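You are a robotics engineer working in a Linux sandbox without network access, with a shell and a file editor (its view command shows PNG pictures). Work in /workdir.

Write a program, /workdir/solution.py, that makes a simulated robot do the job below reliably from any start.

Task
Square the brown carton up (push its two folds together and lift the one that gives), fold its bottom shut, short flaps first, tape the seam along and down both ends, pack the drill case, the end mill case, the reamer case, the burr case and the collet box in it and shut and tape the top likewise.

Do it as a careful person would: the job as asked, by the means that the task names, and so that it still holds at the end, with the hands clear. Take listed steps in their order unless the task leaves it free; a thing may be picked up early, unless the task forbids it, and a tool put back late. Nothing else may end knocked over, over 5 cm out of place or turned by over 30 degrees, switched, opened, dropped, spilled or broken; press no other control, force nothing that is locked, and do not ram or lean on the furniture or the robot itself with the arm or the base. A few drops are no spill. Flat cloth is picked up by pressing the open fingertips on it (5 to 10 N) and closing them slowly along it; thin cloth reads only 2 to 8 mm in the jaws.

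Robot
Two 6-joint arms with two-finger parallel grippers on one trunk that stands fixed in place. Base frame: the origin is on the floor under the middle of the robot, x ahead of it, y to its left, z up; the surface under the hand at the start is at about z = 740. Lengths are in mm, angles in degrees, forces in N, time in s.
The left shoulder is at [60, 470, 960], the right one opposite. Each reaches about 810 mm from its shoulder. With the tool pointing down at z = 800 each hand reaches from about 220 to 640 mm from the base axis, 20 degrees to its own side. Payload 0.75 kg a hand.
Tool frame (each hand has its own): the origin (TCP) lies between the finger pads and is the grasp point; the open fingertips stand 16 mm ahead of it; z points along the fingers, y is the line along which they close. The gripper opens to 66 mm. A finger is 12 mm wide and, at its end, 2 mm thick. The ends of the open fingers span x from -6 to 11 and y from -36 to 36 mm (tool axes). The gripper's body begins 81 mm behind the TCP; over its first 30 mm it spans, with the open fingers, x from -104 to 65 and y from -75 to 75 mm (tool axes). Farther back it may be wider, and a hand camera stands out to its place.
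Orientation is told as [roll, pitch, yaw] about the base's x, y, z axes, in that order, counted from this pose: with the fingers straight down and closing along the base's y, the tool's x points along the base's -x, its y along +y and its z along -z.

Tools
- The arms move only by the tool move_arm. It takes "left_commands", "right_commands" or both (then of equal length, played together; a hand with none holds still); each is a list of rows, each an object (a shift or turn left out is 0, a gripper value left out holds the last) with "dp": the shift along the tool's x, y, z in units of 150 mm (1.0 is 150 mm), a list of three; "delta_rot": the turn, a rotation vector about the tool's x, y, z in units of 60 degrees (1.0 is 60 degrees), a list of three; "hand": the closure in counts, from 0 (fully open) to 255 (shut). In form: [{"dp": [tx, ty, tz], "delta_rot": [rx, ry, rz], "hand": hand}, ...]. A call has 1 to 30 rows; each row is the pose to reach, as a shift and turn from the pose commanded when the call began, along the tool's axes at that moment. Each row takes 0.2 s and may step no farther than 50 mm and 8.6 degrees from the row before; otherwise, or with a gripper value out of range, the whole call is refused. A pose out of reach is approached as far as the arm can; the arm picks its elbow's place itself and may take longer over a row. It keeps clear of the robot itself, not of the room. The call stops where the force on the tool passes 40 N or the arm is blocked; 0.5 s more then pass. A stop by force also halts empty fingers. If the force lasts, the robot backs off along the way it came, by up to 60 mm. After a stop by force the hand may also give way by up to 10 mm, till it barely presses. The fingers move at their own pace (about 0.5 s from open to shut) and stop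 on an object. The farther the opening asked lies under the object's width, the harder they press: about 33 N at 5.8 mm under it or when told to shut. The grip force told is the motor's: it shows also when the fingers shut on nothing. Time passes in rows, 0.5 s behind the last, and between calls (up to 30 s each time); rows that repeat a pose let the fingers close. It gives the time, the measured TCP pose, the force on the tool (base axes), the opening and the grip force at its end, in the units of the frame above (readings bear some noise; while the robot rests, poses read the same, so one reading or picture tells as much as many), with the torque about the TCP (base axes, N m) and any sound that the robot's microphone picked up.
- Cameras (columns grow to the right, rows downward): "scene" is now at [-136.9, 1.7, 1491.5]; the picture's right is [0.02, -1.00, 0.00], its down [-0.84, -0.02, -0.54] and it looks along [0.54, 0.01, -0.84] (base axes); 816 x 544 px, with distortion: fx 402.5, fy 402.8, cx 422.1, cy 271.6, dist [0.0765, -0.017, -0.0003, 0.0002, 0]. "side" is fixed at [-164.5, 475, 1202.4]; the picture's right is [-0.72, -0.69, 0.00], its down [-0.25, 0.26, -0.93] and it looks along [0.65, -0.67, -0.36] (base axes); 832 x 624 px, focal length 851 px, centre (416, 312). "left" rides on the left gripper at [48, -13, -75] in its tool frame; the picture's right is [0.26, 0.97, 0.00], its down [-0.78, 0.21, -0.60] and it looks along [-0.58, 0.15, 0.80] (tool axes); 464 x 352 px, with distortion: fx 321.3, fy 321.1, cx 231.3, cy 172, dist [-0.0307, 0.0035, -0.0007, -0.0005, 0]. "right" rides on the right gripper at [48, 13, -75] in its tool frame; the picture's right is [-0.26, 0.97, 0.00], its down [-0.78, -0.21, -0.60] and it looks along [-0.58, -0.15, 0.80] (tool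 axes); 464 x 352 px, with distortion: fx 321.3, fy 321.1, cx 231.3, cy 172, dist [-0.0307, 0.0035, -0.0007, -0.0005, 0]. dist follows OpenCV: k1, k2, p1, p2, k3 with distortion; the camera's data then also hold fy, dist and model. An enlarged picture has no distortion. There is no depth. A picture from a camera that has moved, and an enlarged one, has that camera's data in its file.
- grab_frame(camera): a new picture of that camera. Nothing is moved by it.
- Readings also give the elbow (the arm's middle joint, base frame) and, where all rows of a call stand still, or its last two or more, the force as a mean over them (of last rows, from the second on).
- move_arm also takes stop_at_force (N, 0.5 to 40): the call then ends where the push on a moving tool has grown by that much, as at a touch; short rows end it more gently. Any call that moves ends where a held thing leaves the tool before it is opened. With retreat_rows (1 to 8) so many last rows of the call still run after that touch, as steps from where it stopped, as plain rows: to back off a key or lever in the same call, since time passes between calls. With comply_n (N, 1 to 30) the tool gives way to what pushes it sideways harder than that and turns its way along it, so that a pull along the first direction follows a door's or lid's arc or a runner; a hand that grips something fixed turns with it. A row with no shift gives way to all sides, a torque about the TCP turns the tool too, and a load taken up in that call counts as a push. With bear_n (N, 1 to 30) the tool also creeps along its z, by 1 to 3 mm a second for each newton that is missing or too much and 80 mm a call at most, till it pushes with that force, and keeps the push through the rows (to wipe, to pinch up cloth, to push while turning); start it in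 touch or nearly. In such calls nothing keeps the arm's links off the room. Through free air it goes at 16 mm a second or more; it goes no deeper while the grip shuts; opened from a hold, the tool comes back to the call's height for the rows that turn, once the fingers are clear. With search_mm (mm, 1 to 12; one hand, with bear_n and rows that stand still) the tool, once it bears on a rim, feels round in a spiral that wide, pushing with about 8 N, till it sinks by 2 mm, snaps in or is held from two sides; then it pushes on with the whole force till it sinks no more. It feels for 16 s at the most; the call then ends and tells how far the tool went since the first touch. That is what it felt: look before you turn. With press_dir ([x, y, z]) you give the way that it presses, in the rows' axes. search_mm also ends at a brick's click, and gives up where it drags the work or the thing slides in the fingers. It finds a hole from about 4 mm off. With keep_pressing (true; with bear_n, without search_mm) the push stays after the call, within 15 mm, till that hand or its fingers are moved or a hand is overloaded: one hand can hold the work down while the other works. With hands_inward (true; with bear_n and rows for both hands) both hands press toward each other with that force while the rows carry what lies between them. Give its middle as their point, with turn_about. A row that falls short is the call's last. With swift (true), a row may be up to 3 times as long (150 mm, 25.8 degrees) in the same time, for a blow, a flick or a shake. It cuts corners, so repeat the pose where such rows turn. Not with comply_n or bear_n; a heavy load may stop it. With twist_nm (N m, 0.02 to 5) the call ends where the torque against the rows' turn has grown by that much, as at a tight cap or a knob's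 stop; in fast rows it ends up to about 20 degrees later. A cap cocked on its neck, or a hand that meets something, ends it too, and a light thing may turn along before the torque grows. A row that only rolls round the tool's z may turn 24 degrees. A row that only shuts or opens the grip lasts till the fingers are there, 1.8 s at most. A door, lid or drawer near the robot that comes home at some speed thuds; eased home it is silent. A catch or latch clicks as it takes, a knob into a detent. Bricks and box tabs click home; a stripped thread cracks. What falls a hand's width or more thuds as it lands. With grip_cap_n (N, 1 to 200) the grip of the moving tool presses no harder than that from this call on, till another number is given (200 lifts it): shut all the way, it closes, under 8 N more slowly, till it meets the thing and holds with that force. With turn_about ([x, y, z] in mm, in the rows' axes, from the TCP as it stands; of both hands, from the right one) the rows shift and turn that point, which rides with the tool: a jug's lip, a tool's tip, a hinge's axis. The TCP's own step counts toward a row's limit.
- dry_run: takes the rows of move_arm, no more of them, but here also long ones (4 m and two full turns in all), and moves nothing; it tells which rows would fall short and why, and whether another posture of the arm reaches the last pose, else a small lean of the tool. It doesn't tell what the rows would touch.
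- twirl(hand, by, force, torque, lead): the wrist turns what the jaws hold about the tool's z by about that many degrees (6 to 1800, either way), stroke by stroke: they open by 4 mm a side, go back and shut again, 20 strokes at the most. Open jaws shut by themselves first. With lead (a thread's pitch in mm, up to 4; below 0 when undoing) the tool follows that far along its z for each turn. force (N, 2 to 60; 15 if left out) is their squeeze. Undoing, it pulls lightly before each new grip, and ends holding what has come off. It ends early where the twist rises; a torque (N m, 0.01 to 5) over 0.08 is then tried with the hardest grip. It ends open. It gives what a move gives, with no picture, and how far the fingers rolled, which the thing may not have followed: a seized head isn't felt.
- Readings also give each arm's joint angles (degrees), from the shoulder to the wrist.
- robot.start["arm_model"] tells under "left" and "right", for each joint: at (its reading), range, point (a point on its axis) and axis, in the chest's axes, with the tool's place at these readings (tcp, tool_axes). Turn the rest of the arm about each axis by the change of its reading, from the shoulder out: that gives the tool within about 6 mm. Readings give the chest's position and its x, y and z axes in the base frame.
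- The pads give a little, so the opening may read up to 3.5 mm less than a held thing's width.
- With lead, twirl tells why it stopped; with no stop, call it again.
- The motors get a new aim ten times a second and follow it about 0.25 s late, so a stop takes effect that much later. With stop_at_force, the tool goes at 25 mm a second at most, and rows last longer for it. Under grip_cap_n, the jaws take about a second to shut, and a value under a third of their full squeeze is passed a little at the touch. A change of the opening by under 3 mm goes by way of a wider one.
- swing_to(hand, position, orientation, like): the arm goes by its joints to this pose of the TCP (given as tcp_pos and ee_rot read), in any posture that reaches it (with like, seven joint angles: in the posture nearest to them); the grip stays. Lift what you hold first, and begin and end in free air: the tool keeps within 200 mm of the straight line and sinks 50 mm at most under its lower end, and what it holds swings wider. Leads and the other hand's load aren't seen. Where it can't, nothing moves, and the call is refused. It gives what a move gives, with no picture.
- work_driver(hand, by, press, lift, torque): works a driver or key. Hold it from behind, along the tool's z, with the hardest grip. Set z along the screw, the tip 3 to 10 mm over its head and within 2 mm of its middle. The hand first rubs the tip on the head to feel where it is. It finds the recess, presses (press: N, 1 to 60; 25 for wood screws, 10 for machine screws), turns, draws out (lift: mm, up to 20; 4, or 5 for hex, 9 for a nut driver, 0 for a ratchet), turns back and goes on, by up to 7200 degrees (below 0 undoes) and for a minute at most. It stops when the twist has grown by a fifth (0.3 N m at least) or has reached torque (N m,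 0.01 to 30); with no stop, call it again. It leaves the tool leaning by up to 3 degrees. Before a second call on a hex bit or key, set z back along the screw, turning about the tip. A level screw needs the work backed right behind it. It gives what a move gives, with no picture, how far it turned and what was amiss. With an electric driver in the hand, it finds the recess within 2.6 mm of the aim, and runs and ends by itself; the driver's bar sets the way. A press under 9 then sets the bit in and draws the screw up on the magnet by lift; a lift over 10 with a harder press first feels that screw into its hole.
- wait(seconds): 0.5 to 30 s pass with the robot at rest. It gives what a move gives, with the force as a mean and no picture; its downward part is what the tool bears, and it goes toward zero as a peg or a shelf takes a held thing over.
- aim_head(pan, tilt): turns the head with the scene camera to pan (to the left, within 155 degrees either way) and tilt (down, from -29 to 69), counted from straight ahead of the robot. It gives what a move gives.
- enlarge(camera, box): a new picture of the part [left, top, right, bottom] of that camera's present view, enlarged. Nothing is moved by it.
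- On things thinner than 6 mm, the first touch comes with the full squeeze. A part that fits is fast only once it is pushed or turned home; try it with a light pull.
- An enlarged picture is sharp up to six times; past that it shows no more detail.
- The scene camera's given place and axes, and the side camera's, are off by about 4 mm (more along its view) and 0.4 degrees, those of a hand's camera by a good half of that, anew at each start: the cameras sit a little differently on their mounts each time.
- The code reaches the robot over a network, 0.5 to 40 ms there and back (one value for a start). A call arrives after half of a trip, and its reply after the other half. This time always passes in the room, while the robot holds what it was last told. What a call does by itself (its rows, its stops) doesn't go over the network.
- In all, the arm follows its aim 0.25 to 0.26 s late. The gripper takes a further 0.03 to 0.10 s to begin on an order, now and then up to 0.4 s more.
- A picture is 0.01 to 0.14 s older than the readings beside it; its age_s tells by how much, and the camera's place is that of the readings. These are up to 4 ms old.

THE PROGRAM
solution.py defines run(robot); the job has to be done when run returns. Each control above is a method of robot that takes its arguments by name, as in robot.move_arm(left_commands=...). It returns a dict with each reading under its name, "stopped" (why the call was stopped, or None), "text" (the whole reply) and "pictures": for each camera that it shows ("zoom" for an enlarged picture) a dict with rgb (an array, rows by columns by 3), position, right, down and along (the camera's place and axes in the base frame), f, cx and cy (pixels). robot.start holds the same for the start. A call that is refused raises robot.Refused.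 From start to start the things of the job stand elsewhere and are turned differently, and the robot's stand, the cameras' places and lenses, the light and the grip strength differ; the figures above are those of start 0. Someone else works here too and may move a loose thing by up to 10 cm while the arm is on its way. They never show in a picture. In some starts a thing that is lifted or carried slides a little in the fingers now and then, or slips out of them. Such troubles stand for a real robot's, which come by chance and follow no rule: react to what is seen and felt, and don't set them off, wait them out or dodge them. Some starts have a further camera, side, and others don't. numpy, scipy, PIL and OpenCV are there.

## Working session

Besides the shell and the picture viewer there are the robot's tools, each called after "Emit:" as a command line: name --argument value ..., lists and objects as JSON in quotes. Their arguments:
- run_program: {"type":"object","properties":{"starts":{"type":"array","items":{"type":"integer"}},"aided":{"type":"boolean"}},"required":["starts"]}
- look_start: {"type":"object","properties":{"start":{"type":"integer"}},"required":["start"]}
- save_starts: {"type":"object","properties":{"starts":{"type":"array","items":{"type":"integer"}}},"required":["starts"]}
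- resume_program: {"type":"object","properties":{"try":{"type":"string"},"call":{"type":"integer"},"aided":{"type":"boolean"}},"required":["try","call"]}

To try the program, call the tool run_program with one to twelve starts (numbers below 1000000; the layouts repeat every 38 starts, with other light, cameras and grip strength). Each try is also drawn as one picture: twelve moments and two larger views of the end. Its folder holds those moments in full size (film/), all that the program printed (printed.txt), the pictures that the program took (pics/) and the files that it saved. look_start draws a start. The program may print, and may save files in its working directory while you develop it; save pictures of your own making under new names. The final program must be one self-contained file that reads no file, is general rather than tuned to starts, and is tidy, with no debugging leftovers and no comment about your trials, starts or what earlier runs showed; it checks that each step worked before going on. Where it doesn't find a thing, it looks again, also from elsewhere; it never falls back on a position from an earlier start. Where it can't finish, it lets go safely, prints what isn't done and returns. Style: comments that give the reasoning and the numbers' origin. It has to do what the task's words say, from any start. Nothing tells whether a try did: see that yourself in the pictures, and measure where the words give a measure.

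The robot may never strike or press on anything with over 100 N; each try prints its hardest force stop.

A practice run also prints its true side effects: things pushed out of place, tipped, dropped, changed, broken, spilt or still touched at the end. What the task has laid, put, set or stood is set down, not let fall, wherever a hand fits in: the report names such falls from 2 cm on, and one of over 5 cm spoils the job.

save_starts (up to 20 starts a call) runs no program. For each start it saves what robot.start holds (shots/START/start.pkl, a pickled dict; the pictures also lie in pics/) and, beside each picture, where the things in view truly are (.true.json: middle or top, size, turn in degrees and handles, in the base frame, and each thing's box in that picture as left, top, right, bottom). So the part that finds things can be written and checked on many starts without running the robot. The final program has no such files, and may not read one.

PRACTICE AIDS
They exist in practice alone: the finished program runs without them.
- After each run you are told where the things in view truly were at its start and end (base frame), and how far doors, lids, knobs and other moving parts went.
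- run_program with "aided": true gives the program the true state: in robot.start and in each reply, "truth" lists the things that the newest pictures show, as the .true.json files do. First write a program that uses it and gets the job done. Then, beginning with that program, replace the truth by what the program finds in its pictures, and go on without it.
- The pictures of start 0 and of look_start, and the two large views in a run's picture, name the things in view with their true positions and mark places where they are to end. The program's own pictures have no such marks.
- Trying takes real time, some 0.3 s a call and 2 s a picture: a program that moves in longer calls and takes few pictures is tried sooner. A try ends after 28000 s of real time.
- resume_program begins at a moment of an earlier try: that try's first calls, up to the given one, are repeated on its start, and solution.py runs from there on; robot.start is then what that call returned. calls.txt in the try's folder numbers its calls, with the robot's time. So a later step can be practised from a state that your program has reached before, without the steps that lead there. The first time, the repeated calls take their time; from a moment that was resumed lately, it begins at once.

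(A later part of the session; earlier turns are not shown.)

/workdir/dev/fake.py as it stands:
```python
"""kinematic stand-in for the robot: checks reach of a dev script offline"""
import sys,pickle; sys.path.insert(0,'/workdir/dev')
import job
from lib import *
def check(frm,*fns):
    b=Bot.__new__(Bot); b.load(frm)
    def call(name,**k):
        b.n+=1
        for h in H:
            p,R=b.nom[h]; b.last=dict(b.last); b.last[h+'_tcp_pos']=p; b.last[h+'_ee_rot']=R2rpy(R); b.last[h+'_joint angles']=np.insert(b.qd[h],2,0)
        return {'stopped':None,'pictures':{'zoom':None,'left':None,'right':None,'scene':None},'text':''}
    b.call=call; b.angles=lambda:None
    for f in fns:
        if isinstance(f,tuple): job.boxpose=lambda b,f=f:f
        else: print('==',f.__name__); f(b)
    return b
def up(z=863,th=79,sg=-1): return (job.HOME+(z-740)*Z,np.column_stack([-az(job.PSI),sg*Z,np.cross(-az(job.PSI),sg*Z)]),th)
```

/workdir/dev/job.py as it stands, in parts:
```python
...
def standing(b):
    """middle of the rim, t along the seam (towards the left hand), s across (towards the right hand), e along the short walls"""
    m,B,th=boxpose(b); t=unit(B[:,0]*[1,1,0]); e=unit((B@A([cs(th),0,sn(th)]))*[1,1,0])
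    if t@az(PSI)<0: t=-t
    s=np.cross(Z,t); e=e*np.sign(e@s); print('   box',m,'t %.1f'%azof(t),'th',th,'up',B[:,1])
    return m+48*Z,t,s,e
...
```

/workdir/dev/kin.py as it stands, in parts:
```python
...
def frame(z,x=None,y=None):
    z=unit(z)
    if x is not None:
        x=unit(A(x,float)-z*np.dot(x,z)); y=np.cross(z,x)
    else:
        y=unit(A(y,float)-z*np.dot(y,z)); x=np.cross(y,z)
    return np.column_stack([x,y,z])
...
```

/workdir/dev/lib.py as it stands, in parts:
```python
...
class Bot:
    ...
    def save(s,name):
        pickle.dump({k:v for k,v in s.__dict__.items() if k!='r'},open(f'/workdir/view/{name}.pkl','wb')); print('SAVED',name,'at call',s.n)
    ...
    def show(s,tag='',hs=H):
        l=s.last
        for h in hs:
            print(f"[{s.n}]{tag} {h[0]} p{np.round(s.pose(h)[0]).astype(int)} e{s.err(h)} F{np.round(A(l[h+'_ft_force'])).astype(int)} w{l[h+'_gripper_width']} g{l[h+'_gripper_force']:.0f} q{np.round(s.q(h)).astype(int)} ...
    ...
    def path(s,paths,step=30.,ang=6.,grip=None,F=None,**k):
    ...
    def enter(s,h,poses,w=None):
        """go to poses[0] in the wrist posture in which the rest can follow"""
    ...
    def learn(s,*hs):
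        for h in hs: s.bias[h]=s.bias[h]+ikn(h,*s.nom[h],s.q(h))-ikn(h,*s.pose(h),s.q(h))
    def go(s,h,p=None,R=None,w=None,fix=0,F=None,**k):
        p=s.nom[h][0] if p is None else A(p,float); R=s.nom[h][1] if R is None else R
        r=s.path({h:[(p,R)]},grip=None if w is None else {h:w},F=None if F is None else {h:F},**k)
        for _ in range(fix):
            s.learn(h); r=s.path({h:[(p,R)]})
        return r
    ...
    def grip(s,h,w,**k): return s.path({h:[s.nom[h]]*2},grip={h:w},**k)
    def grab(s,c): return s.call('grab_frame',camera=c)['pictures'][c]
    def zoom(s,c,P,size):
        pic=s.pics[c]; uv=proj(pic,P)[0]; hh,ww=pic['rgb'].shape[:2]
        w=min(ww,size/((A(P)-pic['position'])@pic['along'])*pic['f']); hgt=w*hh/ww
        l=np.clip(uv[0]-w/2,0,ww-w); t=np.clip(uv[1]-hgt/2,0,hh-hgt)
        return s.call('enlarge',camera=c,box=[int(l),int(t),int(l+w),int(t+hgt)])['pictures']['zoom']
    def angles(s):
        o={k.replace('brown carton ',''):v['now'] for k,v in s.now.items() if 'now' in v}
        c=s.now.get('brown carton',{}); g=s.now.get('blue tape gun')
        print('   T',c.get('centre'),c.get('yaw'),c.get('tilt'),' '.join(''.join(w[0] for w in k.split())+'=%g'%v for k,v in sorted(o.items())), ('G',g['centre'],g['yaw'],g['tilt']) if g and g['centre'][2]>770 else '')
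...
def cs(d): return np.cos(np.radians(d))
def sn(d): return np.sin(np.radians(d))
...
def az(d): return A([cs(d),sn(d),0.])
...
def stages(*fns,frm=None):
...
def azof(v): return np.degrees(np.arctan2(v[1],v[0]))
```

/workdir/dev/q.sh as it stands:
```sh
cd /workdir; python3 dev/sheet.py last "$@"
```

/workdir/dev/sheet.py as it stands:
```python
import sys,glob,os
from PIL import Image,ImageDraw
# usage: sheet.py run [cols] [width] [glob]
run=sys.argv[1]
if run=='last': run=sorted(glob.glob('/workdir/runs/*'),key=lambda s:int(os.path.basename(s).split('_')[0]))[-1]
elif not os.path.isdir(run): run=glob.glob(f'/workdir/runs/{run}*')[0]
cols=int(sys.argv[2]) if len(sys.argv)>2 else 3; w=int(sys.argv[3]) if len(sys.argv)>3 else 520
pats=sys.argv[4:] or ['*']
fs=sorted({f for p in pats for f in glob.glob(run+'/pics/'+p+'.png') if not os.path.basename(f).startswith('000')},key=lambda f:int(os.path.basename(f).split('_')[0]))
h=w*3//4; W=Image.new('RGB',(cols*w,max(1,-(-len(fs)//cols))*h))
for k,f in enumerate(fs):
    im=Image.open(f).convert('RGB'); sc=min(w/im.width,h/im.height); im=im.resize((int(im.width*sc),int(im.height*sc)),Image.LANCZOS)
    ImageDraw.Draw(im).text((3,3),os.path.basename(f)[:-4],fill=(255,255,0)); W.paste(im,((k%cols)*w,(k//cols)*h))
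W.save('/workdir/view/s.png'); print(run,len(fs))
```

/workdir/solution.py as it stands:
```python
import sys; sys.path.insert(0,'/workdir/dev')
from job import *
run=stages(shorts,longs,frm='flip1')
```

View /workdir/view/s.png

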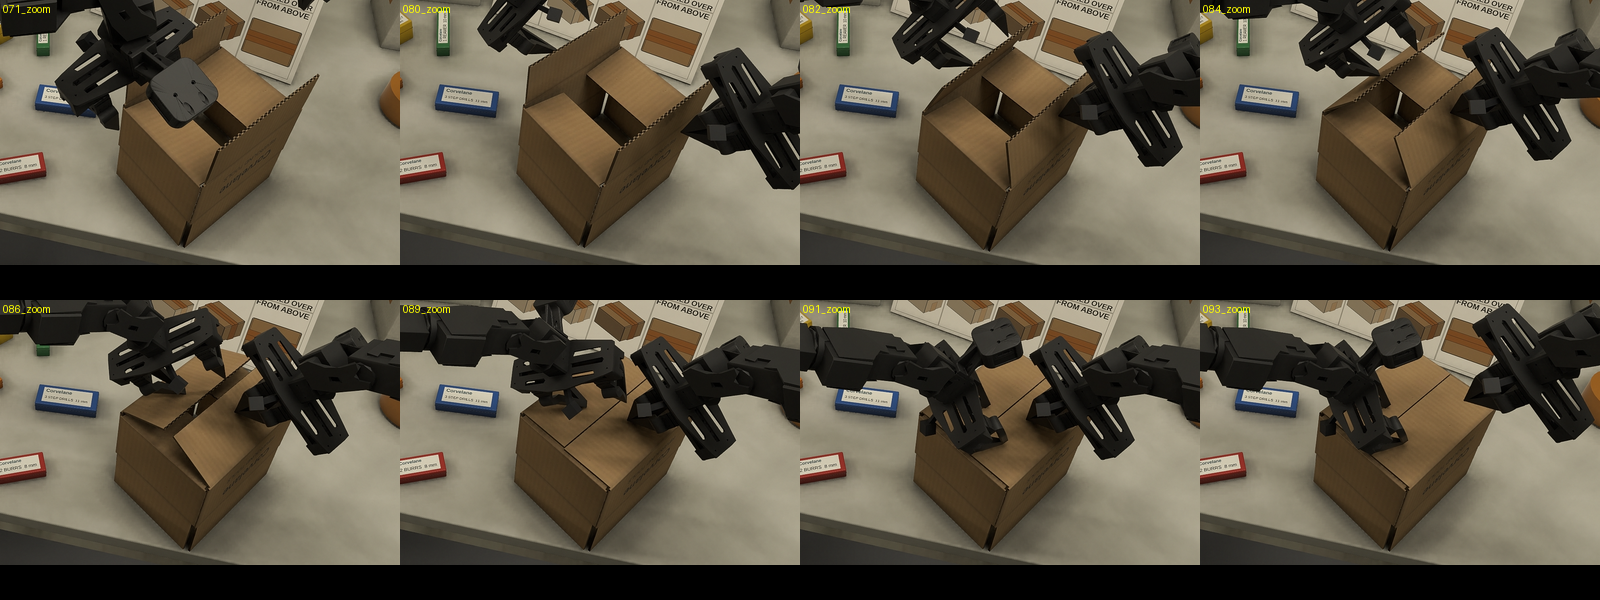

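```bash
cd /workdir; cat runs/014_start7/solution.py; grep -o '{"name": "blue tape gun[^}]*}' shots/*/pics/000_s*.true.json | cut -c1-220 | head -50; ls runs/014_start7/pics runs/013_start7/pics
```

```text
import sys,os; sys.path.insert(0,'/workdir/dev')
from lib import *
@dev
def run(b):
    c=A([360,-145,740.]); bb=rot(Z,-88)@X; a=np.cross(Z,bb)
    L=c-100*bb; M=c+100*bb; Rr=c+250*bb
    def look(h,P,R,size,d=130):
        s=1 if h==R_ else -1
        al=R@A([-.58,-.15*s,.8]); cam=P-al*d; p=cam-R@A([48,13*s,-75])
        b.go(h,p+60*Z,R); b.go(h,p,R,fix=1); b.grab(h); b.zoom(h,P,size); b.go(h,p+60*Z,R)
    look(R_,Rr-48*a+8*Z,tilt(rot(Z,30)@X,30),60,170)
    look(L_,L-48*a+5*Z,tilt(rot(Z,-40)@X,30),60,170)
shots/1/pics/000_scene.true.json:{"name": "blue tape gun", "centre": [466.0, -519.0, 769.0], "size": [307.0, 125.0, 58.0], "yaw": 26.0, "tilt": 0, "foot_top_z": [740.0, 798.0], "handles": [[390.0, -575.0, 769.0]], "box":
shots/1/pics/000_side.true.json:{"name": "blue tape gun", "centre": [466.0, -519.0, 769.0], "size": [307.0, 125.0, 58.0], "yaw": 26.0, "tilt": 0, "foot_top_z": [740.0, 798.0], "handles": [[390.0, -575.0, 769.0]], "box": 
shots/15/pics/000_scene.true.json:{"name": "blue tape gun", "centre": [385.0, -641.0, 769.0], "size": [307.0, 125.0, 58.0], "yaw": 7.0, "tilt": 0, "foot_top_z": [740.0, 798.0], "handles": [[294.0, -669.0, 769.0]], "box":
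shots/15/pics/000_side.true.json:{"name": "blue tape gun", "centre": [385.0, -641.0, 769.0], "size": [307.0, 125.0, 58.0], "yaw": 7.0, "tilt": 0, "foot_top_z": [740.0, 798.0], "handles": [[294.0, -669.0, 769.0]], "box": 
shots/36/pics/000_scene.true.json:{"name": "blue tape gun", "centre": [455.0, -646.0, 769.0], "size": [307.0, 125.0, 58.0], "yaw": 8.0, "tilt": 0, "foot_top_z": [740.0, 798.0], "handles": [[365.0, -676.0, 769.0]], "box":
shots/36/pics/000_side.true.json:{"name": "blue tape gun", "centre": [455.0, -646.0, 769.0], "size": [307.0, 125.0, 58.0], "yaw": 8.0, "tilt": 0, "foot_top_z": [740.0, 798.0], "handles": [[365.0, -676.0, 769.0]], "box": 
shots/7/pics/000_scene.true.json:{"name": "blue tape gun", "centre": [534.0, -526.0, 769.0], "size": [307.0, 125.0, 58.0], "yaw": 25.0, "tilt": 0, "foot_top_z": [740.0, 798.0], "handles": [[456.0, -582.0, 769.0]], "box":
shots/7/pics/000_side.true.json:{"name": "blue tape gun", "centre": [534.0, -526.0, 769.0], "size": [307.0, 125.0, 58.0], "yaw": 25.0, "tilt": 0, "foot_top_z": [740.0, 798.0], "handles": [[456.0, -582.0, 769.0]], "box": 
runs/013_start7/pics:
000_left.json
000_left.png
000_right.json
000_right.png
000_scene.json
000_scene.png
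000_side.json
000_side.png
007_zoom.json
007_zoom.png
009_zoom.json
009_zoom.png
012_zoom.json
012_zoom.png
014_zoom.json
014_zoom.png
016_zoom.json
016_zoom.png
019_zoom.json
019_zoom.png
021_zoom.json
021_zoom.png

runs/014_start7/pics:
000_left.json
000_left.png
000_right.json
000_right.png
000_scene.json
000_scene.png
000_side.json
000_side.png
```

```bash
cd /workdir; cat runs/013_start7/solution.py; sh -c 'python3 dev/sheet.py 013 4 400'; python3 - <<'E'
from PIL import Image
W=Image.new('RGB',(1632,1088))
for k,(s,n) in enumerate([(34,'scene'),(34,'side'),(7,'scene'),(7,'side')]):
    try: W.paste(Image.open(f'/workdir/shots/{s}/pics/000_{n}.png').resize((816,544)),((k%2)*816,(k//2)*544))
    except Exception as e: print(e)
W.resize((1224,816)).save('/workdir/view/t.png')
E
```

```text
import sys,os; sys.path.insert(0,'/workdir/dev')
from lib import *
@dev
def run(b):
    c=A([360,-145,740.]); bb=rot(Z,-88)@X
    L=c-102*bb; M=c+100*bb; Rr=c+252*bb
    RL=tilt(bb,25); o=(6,0,16); RR=tilt(-bb,12)
    V=lambda:(b.zoom('scene',c+80*bb+50*Z,600),b.angles())
    b.go2(tip(L-14*bb+80*Z,RL,o),tip(Rr+12*bb+80*Z,RR,o),wl=40,wr=40)
    b.go2(tip(L-14*bb+20*Z,RL,o),tip(Rr+12*bb+20*Z,RR,o),fix=1)
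    b.go2(tip(L-14*bb+0*Z,RL,o),tip(Rr+12*bb+1*Z,RR,o),step=5); b.show()
    z0=b.err(R_)[2]+2
    b.go(R_,*tip(Rr-5*bb+(z0)*Z,RR,o),step=5); b.show(); V()
    for f,dz in ((6,0),(10,3),(14,8),(18,14),(22,20),(26,25)):
        b.go2(b.nom[L_]+(f*.8*bb-f*.3*Z,),tip(Rr-5*bb+(z0+dz)*Z,RR,o)+(-f*bb,),step=5); b.show(); V()
        print('   dq',ikn(R_,*b.cmd[R_],b.q(R_))-b.q(R_),-jac(R_,b.q(R_)).T@np.r_[b.last['right_ft_force'],b.last['right_torque']])
/workdir/runs/013_start7 7
```

View /workdir/view/s.png

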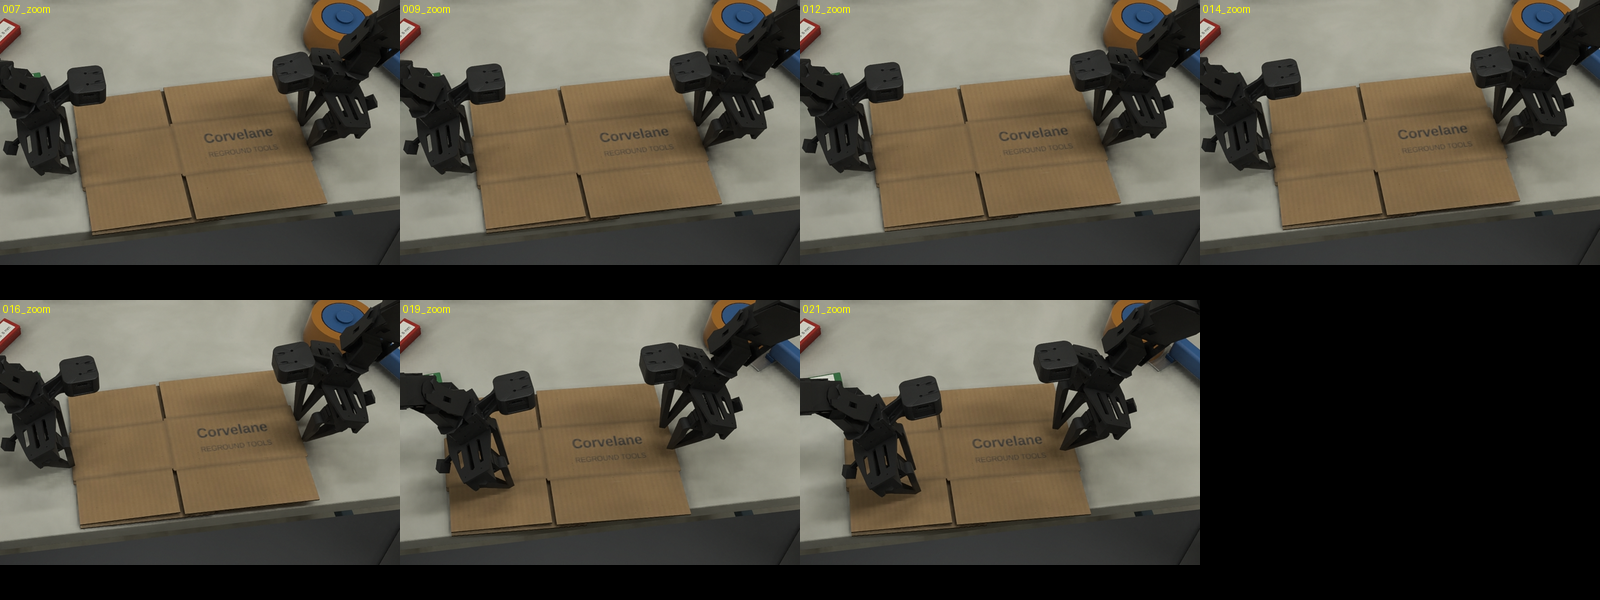

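View /workdir/view/t.png

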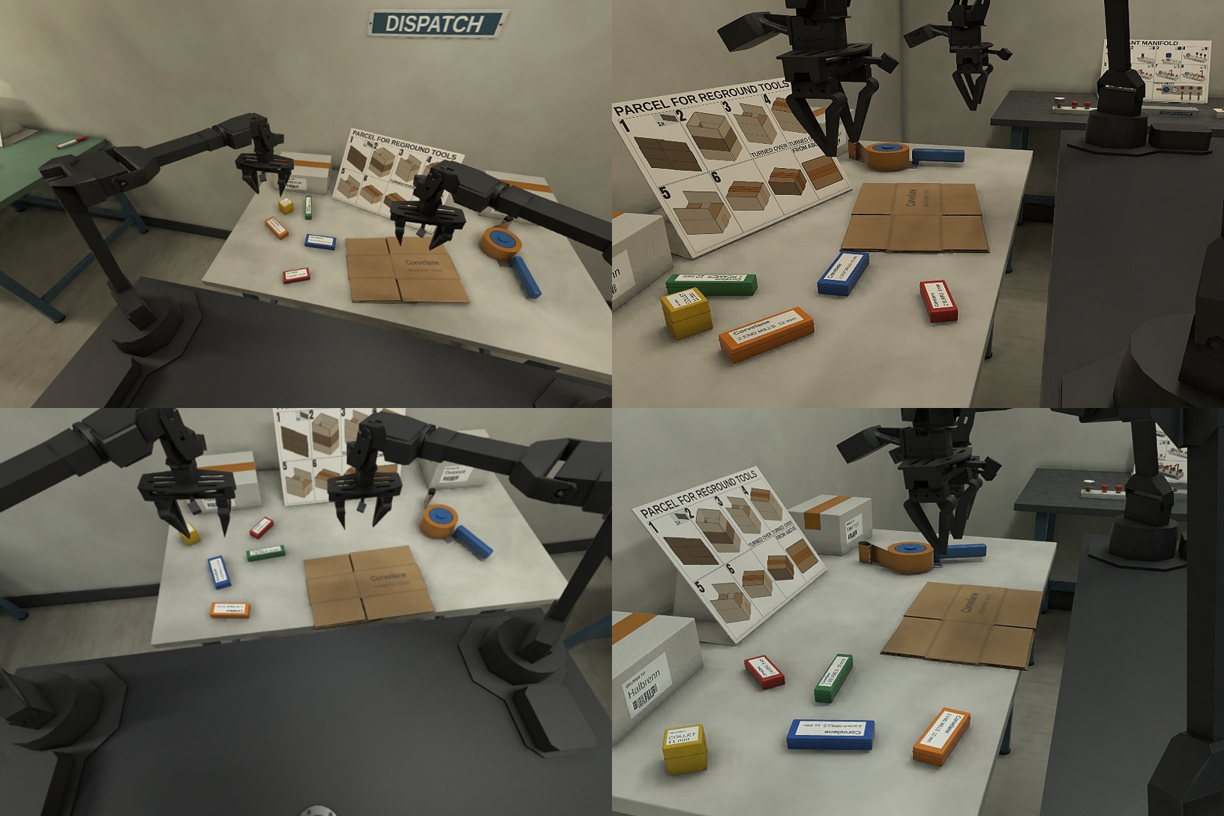

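```bash
cd /workdir; grep -l gun runs/0*/solution.py; cat runs/009_start7/solution.py; python3 dev/sheet.py 009 4 400
```

```text
runs/004_start0/solution.py
runs/006_start0/solution.py
import sys,os; sys.path.insert(0,'/workdir/dev')
from lib import *
import pickle
@dev
def run(b):
    D=[]; rng=np.random.default_rng(1); h='right'
    def sw(p,R):
        r=b.call('swing_to',hand=h,position=list(map(float,p)),orientation=R2rpy(R).tolist()); b.nom[h]=(A(p,float),R); log()
    def log():
        l=b.last; D.append((b.q(h),ikn(h,*b.nom[h],b.q(h)),A(l[h+'_ft_force']),A(l[h+'_torque'])))
    sw((400,-300,900),tilt(Y,15)); print(b.last['text'])
    for i in range(24):
        b.go(h,A([400,-300,900])+rng.uniform(-80,80,3),rot(rng.normal(size=3),15)@tilt(Y,15)); log()
    b.grip(h,0)
    b.go(h,(560,-300,800),tilt(X,10))
    b.go(h,(560,-300,750),step=8); log()
    for d in ((0,0,-8),(0,15,0),(0,15,0),(0,-30,0),(0,-20,0),(0,20,0),(5,0,0),(-10,0,0),(5,0,0)):
        b.by(h,d,step=8); log(); b.show(hs=[h])
    for ax in (X,-X,Y,-Y,Z,-Z):
        b.go(h,R=rot(ax,8)@b.nom[h][1]); log()
    pickle.dump(D,open('/workdir/view/id.pkl','wb'))
    b.go(h,(560,-300,800)); r=b.go(h,(560,-300,700),stop_at_force=4); print(r['text'])
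    r=b.go(h,(560,-270,b.nom[h][0][2]),bear_n=2,step=5); print(r['text'])
/workdir/runs/009_start7 0
```

View /workdir/view/s.png

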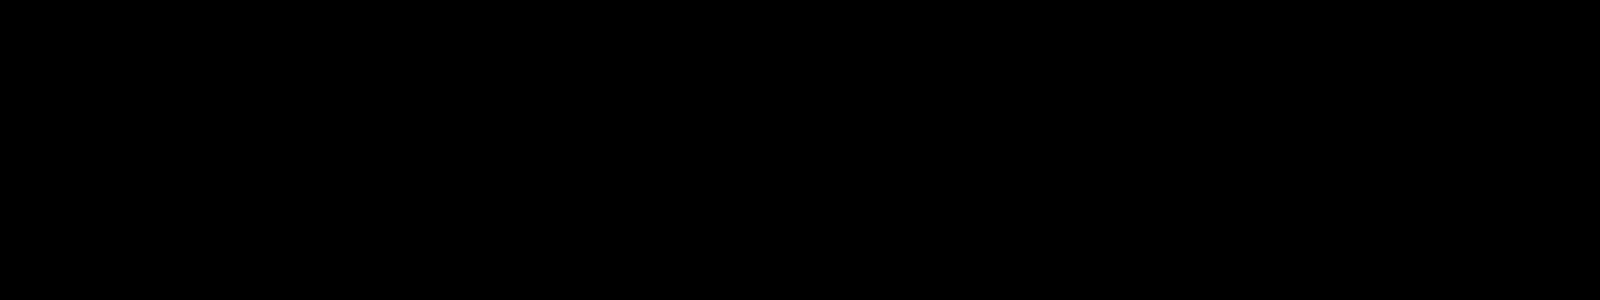

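```bash
cd /workdir; cat runs/006_start0/solution.py; python3 dev/sheet.py 006 4 400
```

```text
import sys,os; sys.path.insert(0,'/workdir/dev')
from lib import *
def gun(b):
    b.grab('scene'); g=b.now.get('blue tape gun'); print('   G',g and {k:g[k] for k in g if k not in('name','box','size')}); 
def run(robot):
    b=Bot(robot)
    b.go('left',(300,300,1075))
    b.call('aim_head',pan=-35,tilt=42)
    G=rot(Z,9); c=A([499,-613,769.])
    p=c+G@A([-55,-17.5,-2]); R=G@R0
    b.go('right',p+100*Z,R,fix=1); b.go('right',p,R,fix=1); b.show(hs=['right']); gun(b)
    b.grip('right',0); b.show(hs=['right']); gun(b); b.grab('right')
    b.by('right',(0,0,150),step=15); b.show(hs=['right']); gun(b); b.grab('right')
    b.zoom('side',p+150*Z+40*X,450)
    R=frame(X,x=Z)
    print(ik('right',A([450,-400,1050]),R))
    b.go('right',(450,-400,1050),R,step=15,ang=4); b.show(hs=['right']); gun(b); b.grab('right')
    b.zoom('side',(450,-400,900),600)
/workdir/runs/006_start0 9
```

View /workdir/view/s.png

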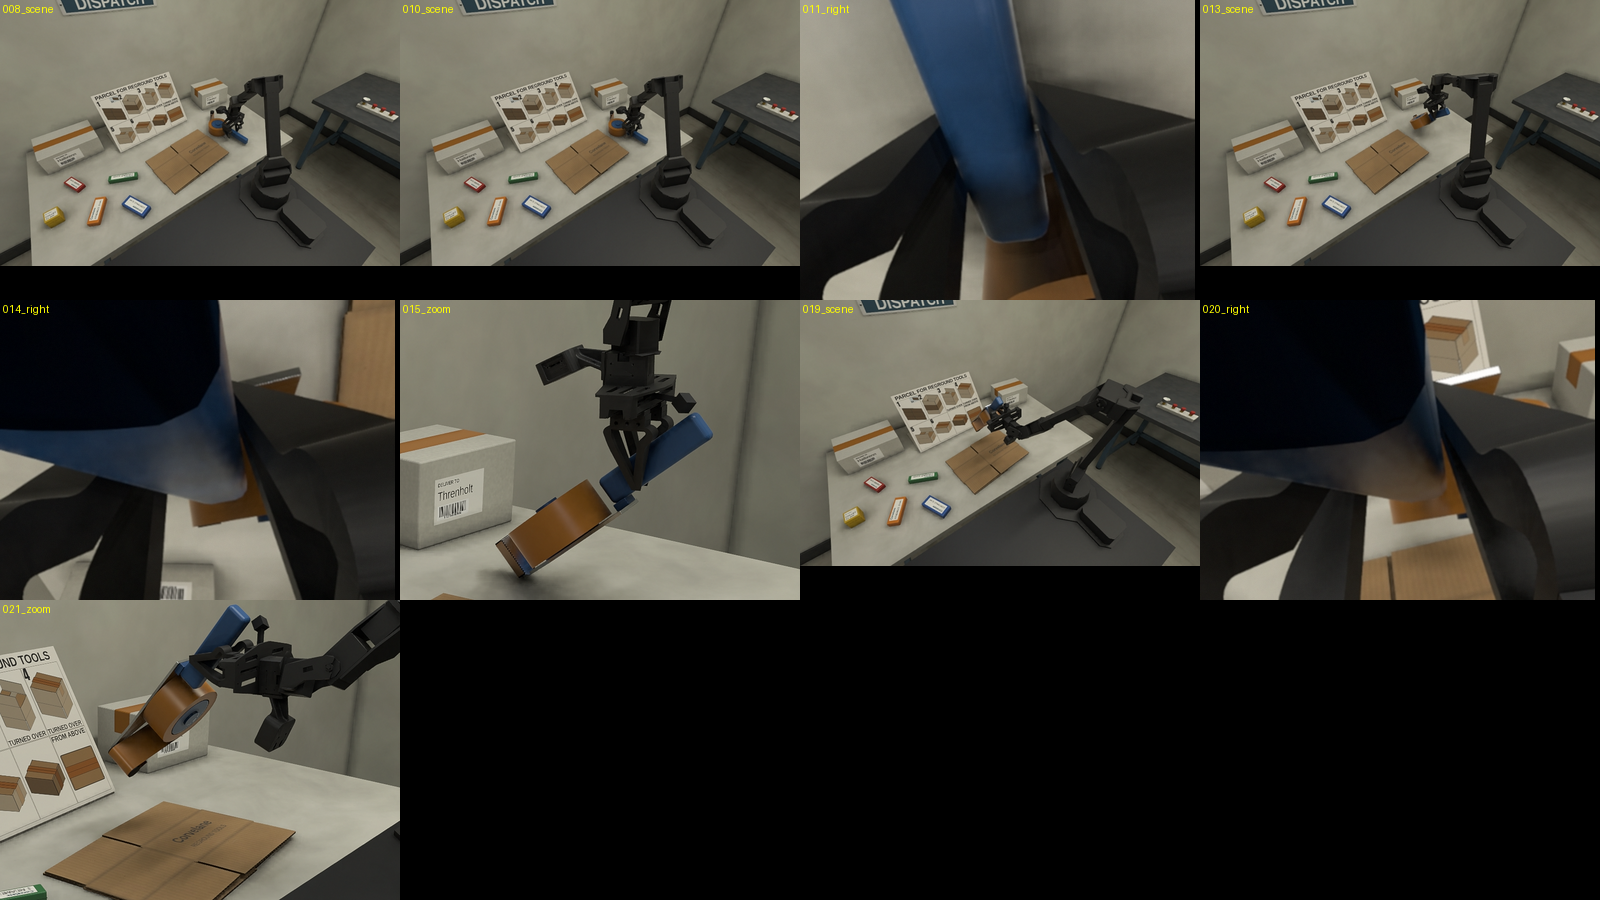

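```bash
cd /workdir; cat >> dev/job.py <<'E'
BETA=38; GRIP=A([-55,-17.5,-1.]); ROLLER=A([141.5,-50.5,0])
def gtool(beta=BETA): return frame(A([sn(beta),0,-cs(beta)]),y=Y)
GW=5.4
def fetch(b):
    b.go(R_,(330,-330,1100)); b.zoom('scene',A([480,-560,770]),500); b.grab('scene'); g=b.truth['blue tape gun']; print(g)
    G=rot(Z,g['yaw']); c=A(g['centre']); b.mem['gun']=(c,G); p=c+G@GRIP; R=G@gtool()
    b.enter(R_,[(p+200*Z,R),(p,R)],50); b.go(R_,p+40*Z,R,fix=1); b.go(R_,p,R,fix=1,step=10); b.show('',[R_])
    b.grip(R_,0,grip_cap_n=200); b.show('',[R_]); b.zoom('side',p+60*G[:,0],400)
    load=lambda R:np.r_[GW*Z,np.cross(R@gtool().T@A([.085,.01,0]),GW*Z)]
    b.go(R_,p+30*Z,R,F=load(R),step=8); b.go(R_,p+280*Z,R,step=20); b.show('',[R_]); b.zoom('side',p+280*Z+60*G[:,0],400); print(b.now.get('blue tape gun'))
def gunat(b,tt,h,al,f=(0,0),ss=0):
    c,t,s=b.mem['c']; u=t*cs(al)+Z*sn(al); v=t*cs(al-90)+Z*sn(al-90); G=np.column_stack([u,v,s])
    P=c+tt*t+h*Z+ss*s; p=P+G@(GRIP-ROLLER); F=f[0]*t+f[1]*Z
    return p,G@gtool(),np.r_[GW*Z+F,np.cross(G@A([.085,.01,0]),GW*Z)+np.cross((P-p)/1000,F)]
def S(b,tt,h,size=300):
    c,t,s=b.mem['c']; b.zoom('scene',c+tt*t+h*Z,size); b.angles(); b.zoom('side',c+tt*t+h*Z,size)
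def bring(b):
    b.grab('scene'); b.mem['c']=standing(b)[:3]
    b.path({R_:[gunat(b,-190,40,285),gunat(b,-150,-48,282)]},step=15,ang=4); b.show(); b.learn(R_); b.path({R_:[gunat(b,-150,-48,282)]}); b.show('',[R_]); S(b,-120,0,400); print(b.now.get('blue tape gun'))
E
cat > solution.py <<'E'
import sys; sys.path.insert(0,'/workdir/dev')
from job import *
run=stages(fetch,bring,frm='longs')
E
cd dev; python3 -c "
from fake import *
def g(b): b.truth['blue tape gun']={'centre':[480,-560,769],'yaw':20}
b=check('longs',up(),g,job.fetch,job.bring)
for w in [(-116,-48,282),(-116,0,282),(0,14,275),(100,14,260),(116,0,235),(116,-50,222),(116,-55,250)]:
    b.path({R_:[job.gunat(b,*w)]}); b.show(str(w),[R_])
" 2>&1 | tail -30
```

```text
Traceback (most recent call last):
  File "<string>", line 6, in <module>
    b.path({R_:[job.gunat(b,*w)]}); b.show(str(w),[R_])
    ~~~~~~^^^^^^^^^^^^^^^^^^^^^^^^
  File "/workdir/dev/lib.py", line 55, in path
    rows[h]+=[s.tocmd(h,cur[h][0]+(p-cur[h][0])*j/m,cur[h][1]@Rot.from_rotvec(rv*j/m).as_matrix(),cf[h]+(nf[h]-cf[h])*j/m) for j in range(1,m+1)]
              ~~~~~~~^^^^^^^^^^^^^^^^^^^^^^^^^^^^^^^^^^^^^^^^^^^^^^^^^^^^^^^^^^^^^^^^^^^^^^^^^^^^^^^^^^^^^^^^^^^^^^^^^^^^^
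  File "/workdir/dev/lib.py", line 41, in tocmd
    if ik(h,p,R)[1]<0 or (q<LIM[:,0]).any() or (q>LIM[:,1]).any() or np.abs(q-s.qd[h]).max()>40: raise ValueError(f'reach {h} {p} {q} slack {ik(h,p,R)[1]:.0f}')
                                                                                                 ^^^^^^^^^^^^^^^^^^^^^^^^^^^^^^^^^^^^^^^^^^^^^^^^^^^^^^^^^^^^^^^
ValueError: reach right [ 385.2  -83.9 1120. ] [ 49.8  -2.3  96.    0.2  34.4 179.7] slack 158
== g
== fetch
{'centre': [480, -560, 769], 'yaw': 20}
[80] r p[ 434 -595  768] e[0. 0. 0.] F[ 1  1 -3] w0.0 g4 q[ -33   27  130   93   29 -140] 
[81] r p[ 434 -595  768] e[0. 0. 0.] F[ 1  1 -3] w0.0 g4 q[ -33   27  130   93   29 -140] 
[84] r p[ 434 -595 1048] e[0. 0. 0.] F[ 1  1 -3] w0.0 g4 q[-33  -9 110  35  59 -66] 
None
== bring
   box [385. -85. 863.] t 140.0 th 79 up [-0. -0. -1.]
[88] l p[344 -50 926] e[0. 0. 0.] F[ 2 -6 10] w59.8 g0 q[ 60  26  90  10  22 -13] 
[88] r p[ 557 -228 1048] e[0. 0. 0.] F[ 1  1 -3] w0.0 g4 q[ 14  15  88  51  47 124] 
[89] r p[ 557 -228 1048] e[0. 0. 0.] F[ 1  1 -3] w0.0 g4 q[ 14  15  88  51  47 124] 
None
[92](-116, -48, 282) r p[ 531 -206 1048] e[0. 0. 0.] F[ 1  1 -3] w0.0 g4 q[ 18  11  93  50  43 126] 
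[93](-116, 0, 282) r p[ 531 -206 1096] e[0. 0. 0.] F[ 1  1 -3] w0.0 g4 q[ 18  10  86  44  49 135] 
[94](0, 14, 275) r p[ 424 -116 1118] e[0. 0. 0.] F[ 1  1 -3] w0.0 g4 q[ 40  -1  95  19  36 162] 
```

```bash
cd /workdir; python3 - <<'E'
s=open('dev/job.py').read()
s=s.replace("BETA=38; GRIP=A([-55,","BETA=50; GRIP=A([-50,").replace("-cs(beta)]),y=Y)","-cs(beta)]),y=-Y)")
s=s.replace("p=c+G@GRIP; R=G@gtool()\n","p=c+G@GRIP; R=G@gtool(46)\n")
s=s.replace("b.enter(R_,[(p+200*Z,R),(p,R)],50)","b.enter(R_,[(p+200*Z,R),(p,R),(p+280*Z,R),gunat(b,-190,40,285),gunat(b,0,14,275),gunat(b,116,-50,222)],50)")
open('dev/job.py','w').write(s)
E
cd dev; python3 -c "
from fake import *
def g(b): b.truth['blue tape gun']={'centre':[480,-560,769],'yaw':20}
b=check('longs',up(),g,job.fetch,job.bring)
for w in [(-116,-48,282),(-116,0,282),(0,14,275),(100,14,260),(116,0,235),(116,-50,222),(116,-55,250)]:
    b.path({R_:[job.gunat(b,*w)]}); b.show(str(w),[R_])
" 2>&1 | tail -30
```

```text
Traceback (most recent call last):
  File "<string>", line 4, in <module>
    b=check('longs',up(),g,job.fetch,job.bring)
  File "/workdir/dev/fake.py", line 15, in check
    else: print('==',f.__name__); f(b)
                                  ~^^^
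  File "/workdir/dev/job.py", line 111, in fetch
    b.enter(R_,[(p+200*Z,R),(p,R),(p+280*Z,R),gunat(b,-190,40,285),gunat(b,0,14,275),gunat(b,116,-50,222)],50); b.go(R_,p+40*Z,R,fix=1); b.go(R_,p,R,fix=1,step=10); b.show('',[R_])
    ~~~~~~~^^^^^^^^^^^^^^^^^^^^^^^^^^^^^^^^^^^^^^^^^^^^^^^^^^^^^^^^^^^^^^^^^^^^^^^^^^^^^^^^^^^^^^^^^^^^^^^^^^^
  File "/workdir/dev/lib.py", line 97, in enter
    if max(sc_)<0: raise ValueError('no posture')
                   ^^^^^^^^^^^^^^^^^^^^^^^^^^^^^^
ValueError: no posture
== g
== fetch
{'centre': [480, -560, 769], 'yaw': 20}
   swing right direct -322 [-322. -143.] [ 17. -27. 114.  17.  68.  55.] [ -35.   -3.  125. -123.  -45.  -93.]
```

```bash
cd /workdir; python3 - <<'E'
s=open('dev/job.py').read()
s=s.replace("b.enter(R_,[(p+200*Z,R),(p,R),(p+280*Z,R),gunat(b,-190,40,285),gunat(b,0,14,275),gunat(b,116,-50,222)],50)","b.enter(R_,[(p+200*Z,R),(p,R),(p+120*Z,R)]+carry(b),50)")
s=s.replace("b.go(R_,p+280*Z,R,step=20); b.show('',[R_]); b.zoom('side',p+280*Z+60*G[:,0],400)","b.go(R_,p+120*Z,R,step=20); b.show('',[R_]); b.zoom('side',p+120*Z+60*G[:,0],400)")
s=s.replace("b.path({R_:[gunat(b,-190,40,285),gunat(b,-150,-48,282)]},step=15,ang=4)","b.path({R_:carry(b)+[gunat(b,-150,-48,282)]},step=20,ang=6)")
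s=s.replace("def S(b,","""def carry(b):
    y0=azof(b.mem['gun'][1][:,0]); y1=azof(b.mem['c'][2])%360+WAY; o=[]
    for k in np.linspace(0,1,4):
        R=frame(-Z,x=az(y0+(y1-y0)*k)); o.append((A([440,-470,1040.]),R,np.r_[GW*Z,np.cross(R@gtool().T@A([.085,.01,0]),GW*Z)]))
    return o+[gunat(b,-200,0,285)]
WAY=0
def S(b,""")
open('dev/job.py','w').write(s)
E
cd dev; for W in 0 -360; do python3 -c "
from fake import *
job.WAY=$W
def g(b): b.truth['blue tape gun']={'centre':[480,-560,769],'yaw':20}
b=check('longs',up(),g,job.fetch,job.bring)
for w in [(-116,-48,282),(-116,0,282),(0,14,275),(100,14,260),(116,0,235),(116,-50,222),(116,-55,250)]:
    b.path({R_:[job.gunat(b,*w)]}); b.show(str(w),[R_])
" 2>&1 | tail -17 | cut -c1-200; done
```

```text
[80] r p[ 439 -594  768] e[0. 0. 0.] F[ 1  1 -3] w0.0 g4 q[-35  30 131 105  38  26] 
[81] r p[ 439 -594  768] e[0. 0. 0.] F[ 1  1 -3] w0.0 g4 q[-35  30 131 105  38  26] 
[84] r p[ 439 -594  888] e[0. 0. 0.] F[ 1  1 -3] w0.0 g4 q[-35   7 131  75  38  64] 
None
== bring
   box [385. -85. 863.] t 140.0 th 79 up [-0. -0. -1.]
[89] l p[344 -50 926] e[0. 0. 0.] F[ 2 -6 10] w59.8 g0 q[ 60  26  90  10  22 -13] 
[89] r p[ 556 -227 1043] e[0. 0. 0.] F[ 1  1 -3] w0.0 g4 q[ 16  19  76  35  59 -41] 
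[90] r p[ 556 -227 1043] e[0. 0. 0.] F[ 1  1 -3] w0.0 g4 q[ 16  19  76  35  59 -41] 
None
[93](-116, -48, 282) r p[ 530 -205 1043] e[0. 0. 0.] F[ 1  1 -3] w0.0 g4 q[ 20  16  82  34  55 -39] 
[94](-116, 0, 282) r p[ 530 -205 1091] e[0. 0. 0.] F[ 1  1 -3] w0.0 g4 q[ 20  15  73  31  63 -33] 
[95](0, 14, 275) r p[ 424 -116 1113] e[0. 0. 0.] F[ 1  1 -3] w0.0 g4 q[ 40   4  84  13  54 -12] 
[96](100, 14, 260) r p[ 308  -19 1119] e[0. 0. 0.] F[ 1  1 -3] w0.0 g4 q[ 68   7  79 -23  59  20] 
[97](116, 0, 235) r p[ 233   44 1087] e[0. 0. 0.] F[ 1  1 -3] w0.0 g4 q[ 87  23  67 -50  76  31] 
[98](116, -50, 222) r p[ 205   68 1014] e[0. 0. 0.] F[ 1  1 -3] w0.0 g4 q[ 93  34  67 -60  80  37] 
[99](116, -55, 250) r p[ 270   12 1047] e[0. 0. 0.] F[ 1  1 -3] w0.0 g4 q[ 78  14  85 -40  57  36] 
Traceback (most recent call last):
  File "<string>", line 5, in <module>
    b=check('longs',up(),g,job.fetch,job.bring)
  File "/workdir/dev/fake.py", line 15, in check
    else: print('==',f.__name__); f(b)
                                  ~^^^
  File "/workdir/dev/job.py", line 111, in fetch
    b.enter(R_,[(p+200*Z,R),(p,R),(p+120*Z,R)]+carry(b),50); b.go(R_,p+40*Z,R,fix=1); b.go(R_,p,R,fix=1,step=10); b.show('',[R_])
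    ~~~~~~~^^^^^^^^^^^^^^^^^^^^^^^^^^^^^^^^^^^^^^^^^^^^^^^^
  File "/workdir/dev/lib.py", line 97, in enter
    if max(sc_)<0: raise ValueError('no posture')
                   ^^^^^^^^^^^^^^^^^^^^^^^^^^^^^^
ValueError: no posture
== g
== fetch
{'centre': [480, -560, 769], 'yaw': 20}
   swing right direct -325 [-325.   -5.] [ 17. -27. 114.  17.  68.  55.] [ -35.   -3.  125. -123.  -45.  -93.]
```

Emit:
resume_program --try "029_start34" --call 72 --aided true

```text
start 34: the program ran to its end; ended at 132 s after 3 calls; force stops 0; side effects: pk carton back bottom is still touched; pk carton front bottom is still touched; picture: runs/030_start34/film.png
truly, at the start (base frame, mm): brown carton middle [416.0, -64.0, 742.0], turned -77.0 degrees; drill case middle [472.0, 144.0, 751.0], turned -87.0 degrees; brown carton inside top [375.0, -74.0, 818.0], turned -77.0 degrees; end mill case middle [502.0, 323.0, 752.0], turned -127.0 degrees; reamer case middle [638.0, 231.0, 753.0], turned 14.0 degrees; burr case middle [320.0, 191.0, 750.0], turned -66.0 degrees; collet box middle [614.0, 320.0, 764.0], turned -37.0 degrees; brown carton left bottom flap middle [330.0, -58.0, 748.0], turned to 0.0 degrees (shut 90.0, open 0.0); brown carton front bottom flap middle [332.0, -84.0, 742.0], turned to 0.0 degrees (shut 90.0, open 0.0); brown carton back bottom flap middle [366.0, -230.0, 751.0], turned to 0.0 degrees (shut 90.0, open 0.0); brown carton left wall middle [411.0, -40.0, 748.0], turned to 2.0 degrees (shut 90.0, open 0.0); brown carton back wall middle [450.0, -210.0, 751.0], turned to 178.0 degrees (shut 90.0, open 0.0); brown carton left top flap middle [491.0, -21.0, 748.0], turned to 0.0 degrees (shut 90.0, open 0.0); brown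 carton front top flap middle [500.0, -45.0, 742.0], turned to 0.0 degrees (shut 90.0, open 0.0); brown carton back top flap middle [534.0, -191.0, 751.0], turned to 0.0 degrees (shut 90.0, open 0.0)
truly, at the end (base frame, mm): brown carton middle [329.0, -144.0, 864.0], turned -34.0 degrees; drill case middle [472.0, 144.0, 751.0], turned -87.0 degrees; brown carton inside top [372.0, -81.0, 906.0], turned -34.0 degrees; end mill case middle [502.0, 323.0, 752.0], turned -127.0 degrees; reamer case middle [638.0, 231.0, 753.0], turned 14.0 degrees; burr case middle [320.0, 191.0, 750.0], turned -66.0 degrees; collet box middle [614.0, 320.0, 764.0], turned -37.0 degrees; brown carton left bottom flap middle [320.0, -46.0, 908.0], turned to 90.5 degrees (shut 90.0, open 0.0); brown carton front bottom flap middle [350.0, -113.0, 913.0], turned to 89.4 degrees (shut 90.0, open 0.0); brown carton back bottom flap middle [396.0, -50.0, 912.0], turned to 90.3 degrees (shut 90.0, open 0.0); brown carton left wall middle [289.0, -24.0, 864.0], turned to 89.0 degrees (shut 90.0, open 0.0); brown carton right bottom flap middle [426.0, -116.0, 908.0], turned to 90.3 degrees (shut 90.0, open 0.0); brown carton back wall middle [417.0, -18.0, 864.0], turned to 91.0 degrees (shut 90.0, open 0.0); brown carton left top flap middle [289.0, -24.0, 781.0], turned to 0.0 degrees (shut 90.0, open 0.0); brown carton right wall middle [457.0, -138.0, 864.0], turned to 89.0 degrees (shut 90.0, open 0.0); brown carton front top flap middle [329.0, -144.0, 778.0], turned to 0.5 degrees (shut 90.0, open 0.0)
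truly, parts that move: brown carton left bottom flap turns from 90 (shut) to 0 (open) degrees: 0 at the start, 0 to 158.5 on the way, 90.5 at the end; brown carton front bottom flap turns from 90 (shut) to 0 (open) degrees: 0 at the start, -1.5 to 89.4 on the way, 89.4 at the end; brown carton back bottom flap turns from 90 (shut) to 0 (open) degrees: 0 at the start, -1.5 to 90.3 on the way, 90.3 at the end; brown carton left wall turns from 90 (shut) to 0 (open) degrees: 2 at the start, 2 to 89.1 on the way, 89 at the end; brown carton back wall turns from 90 (shut) to 0 (open) degrees: 178 at the start, 90.9 to 178 on the way, 91 at the end; brown carton left top flap turns from 90 (shut) to 0 (open) degrees: 0 at the start, 0 to 0 on the way, 0 at the end; brown carton front top flap turns from 90 (shut) to 0 (open) degrees: 0 at the start, 0 to 2.4 on the way, 0.5 at the end; brown carton back top flap turns from 90 (shut) to 0 (open) degrees: 0 at the start, 0 to 0.9 on the way, 0.9 at the end
```

```bash
cd /workdir; cat view/log.txt; sh dev/q.sh 3 520 '09[4-9]*' '1*'
```

```text
== fetch
Traceback (most recent call last):
  File "/workdir/dev/lib.py", line 169, in run
    for fn in fns: print('==',fn.__name__); fn(b); b.save(fn.__name__)
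                                            ~~^^^
  File "/workdir/dev/job.py", line 109, in fetch
    b.go(R_,(330,-330,1100)); b.zoom('scene',A([480,-560,770]),500); b.grab('scene'); g=b.truth['blue tape gun']; print(g)
                                                                                        ~~~~~~~^^^^^^^^^^^^^^^^^
KeyError: 'blue tape gun'
/workdir/runs/030_start34 3
```

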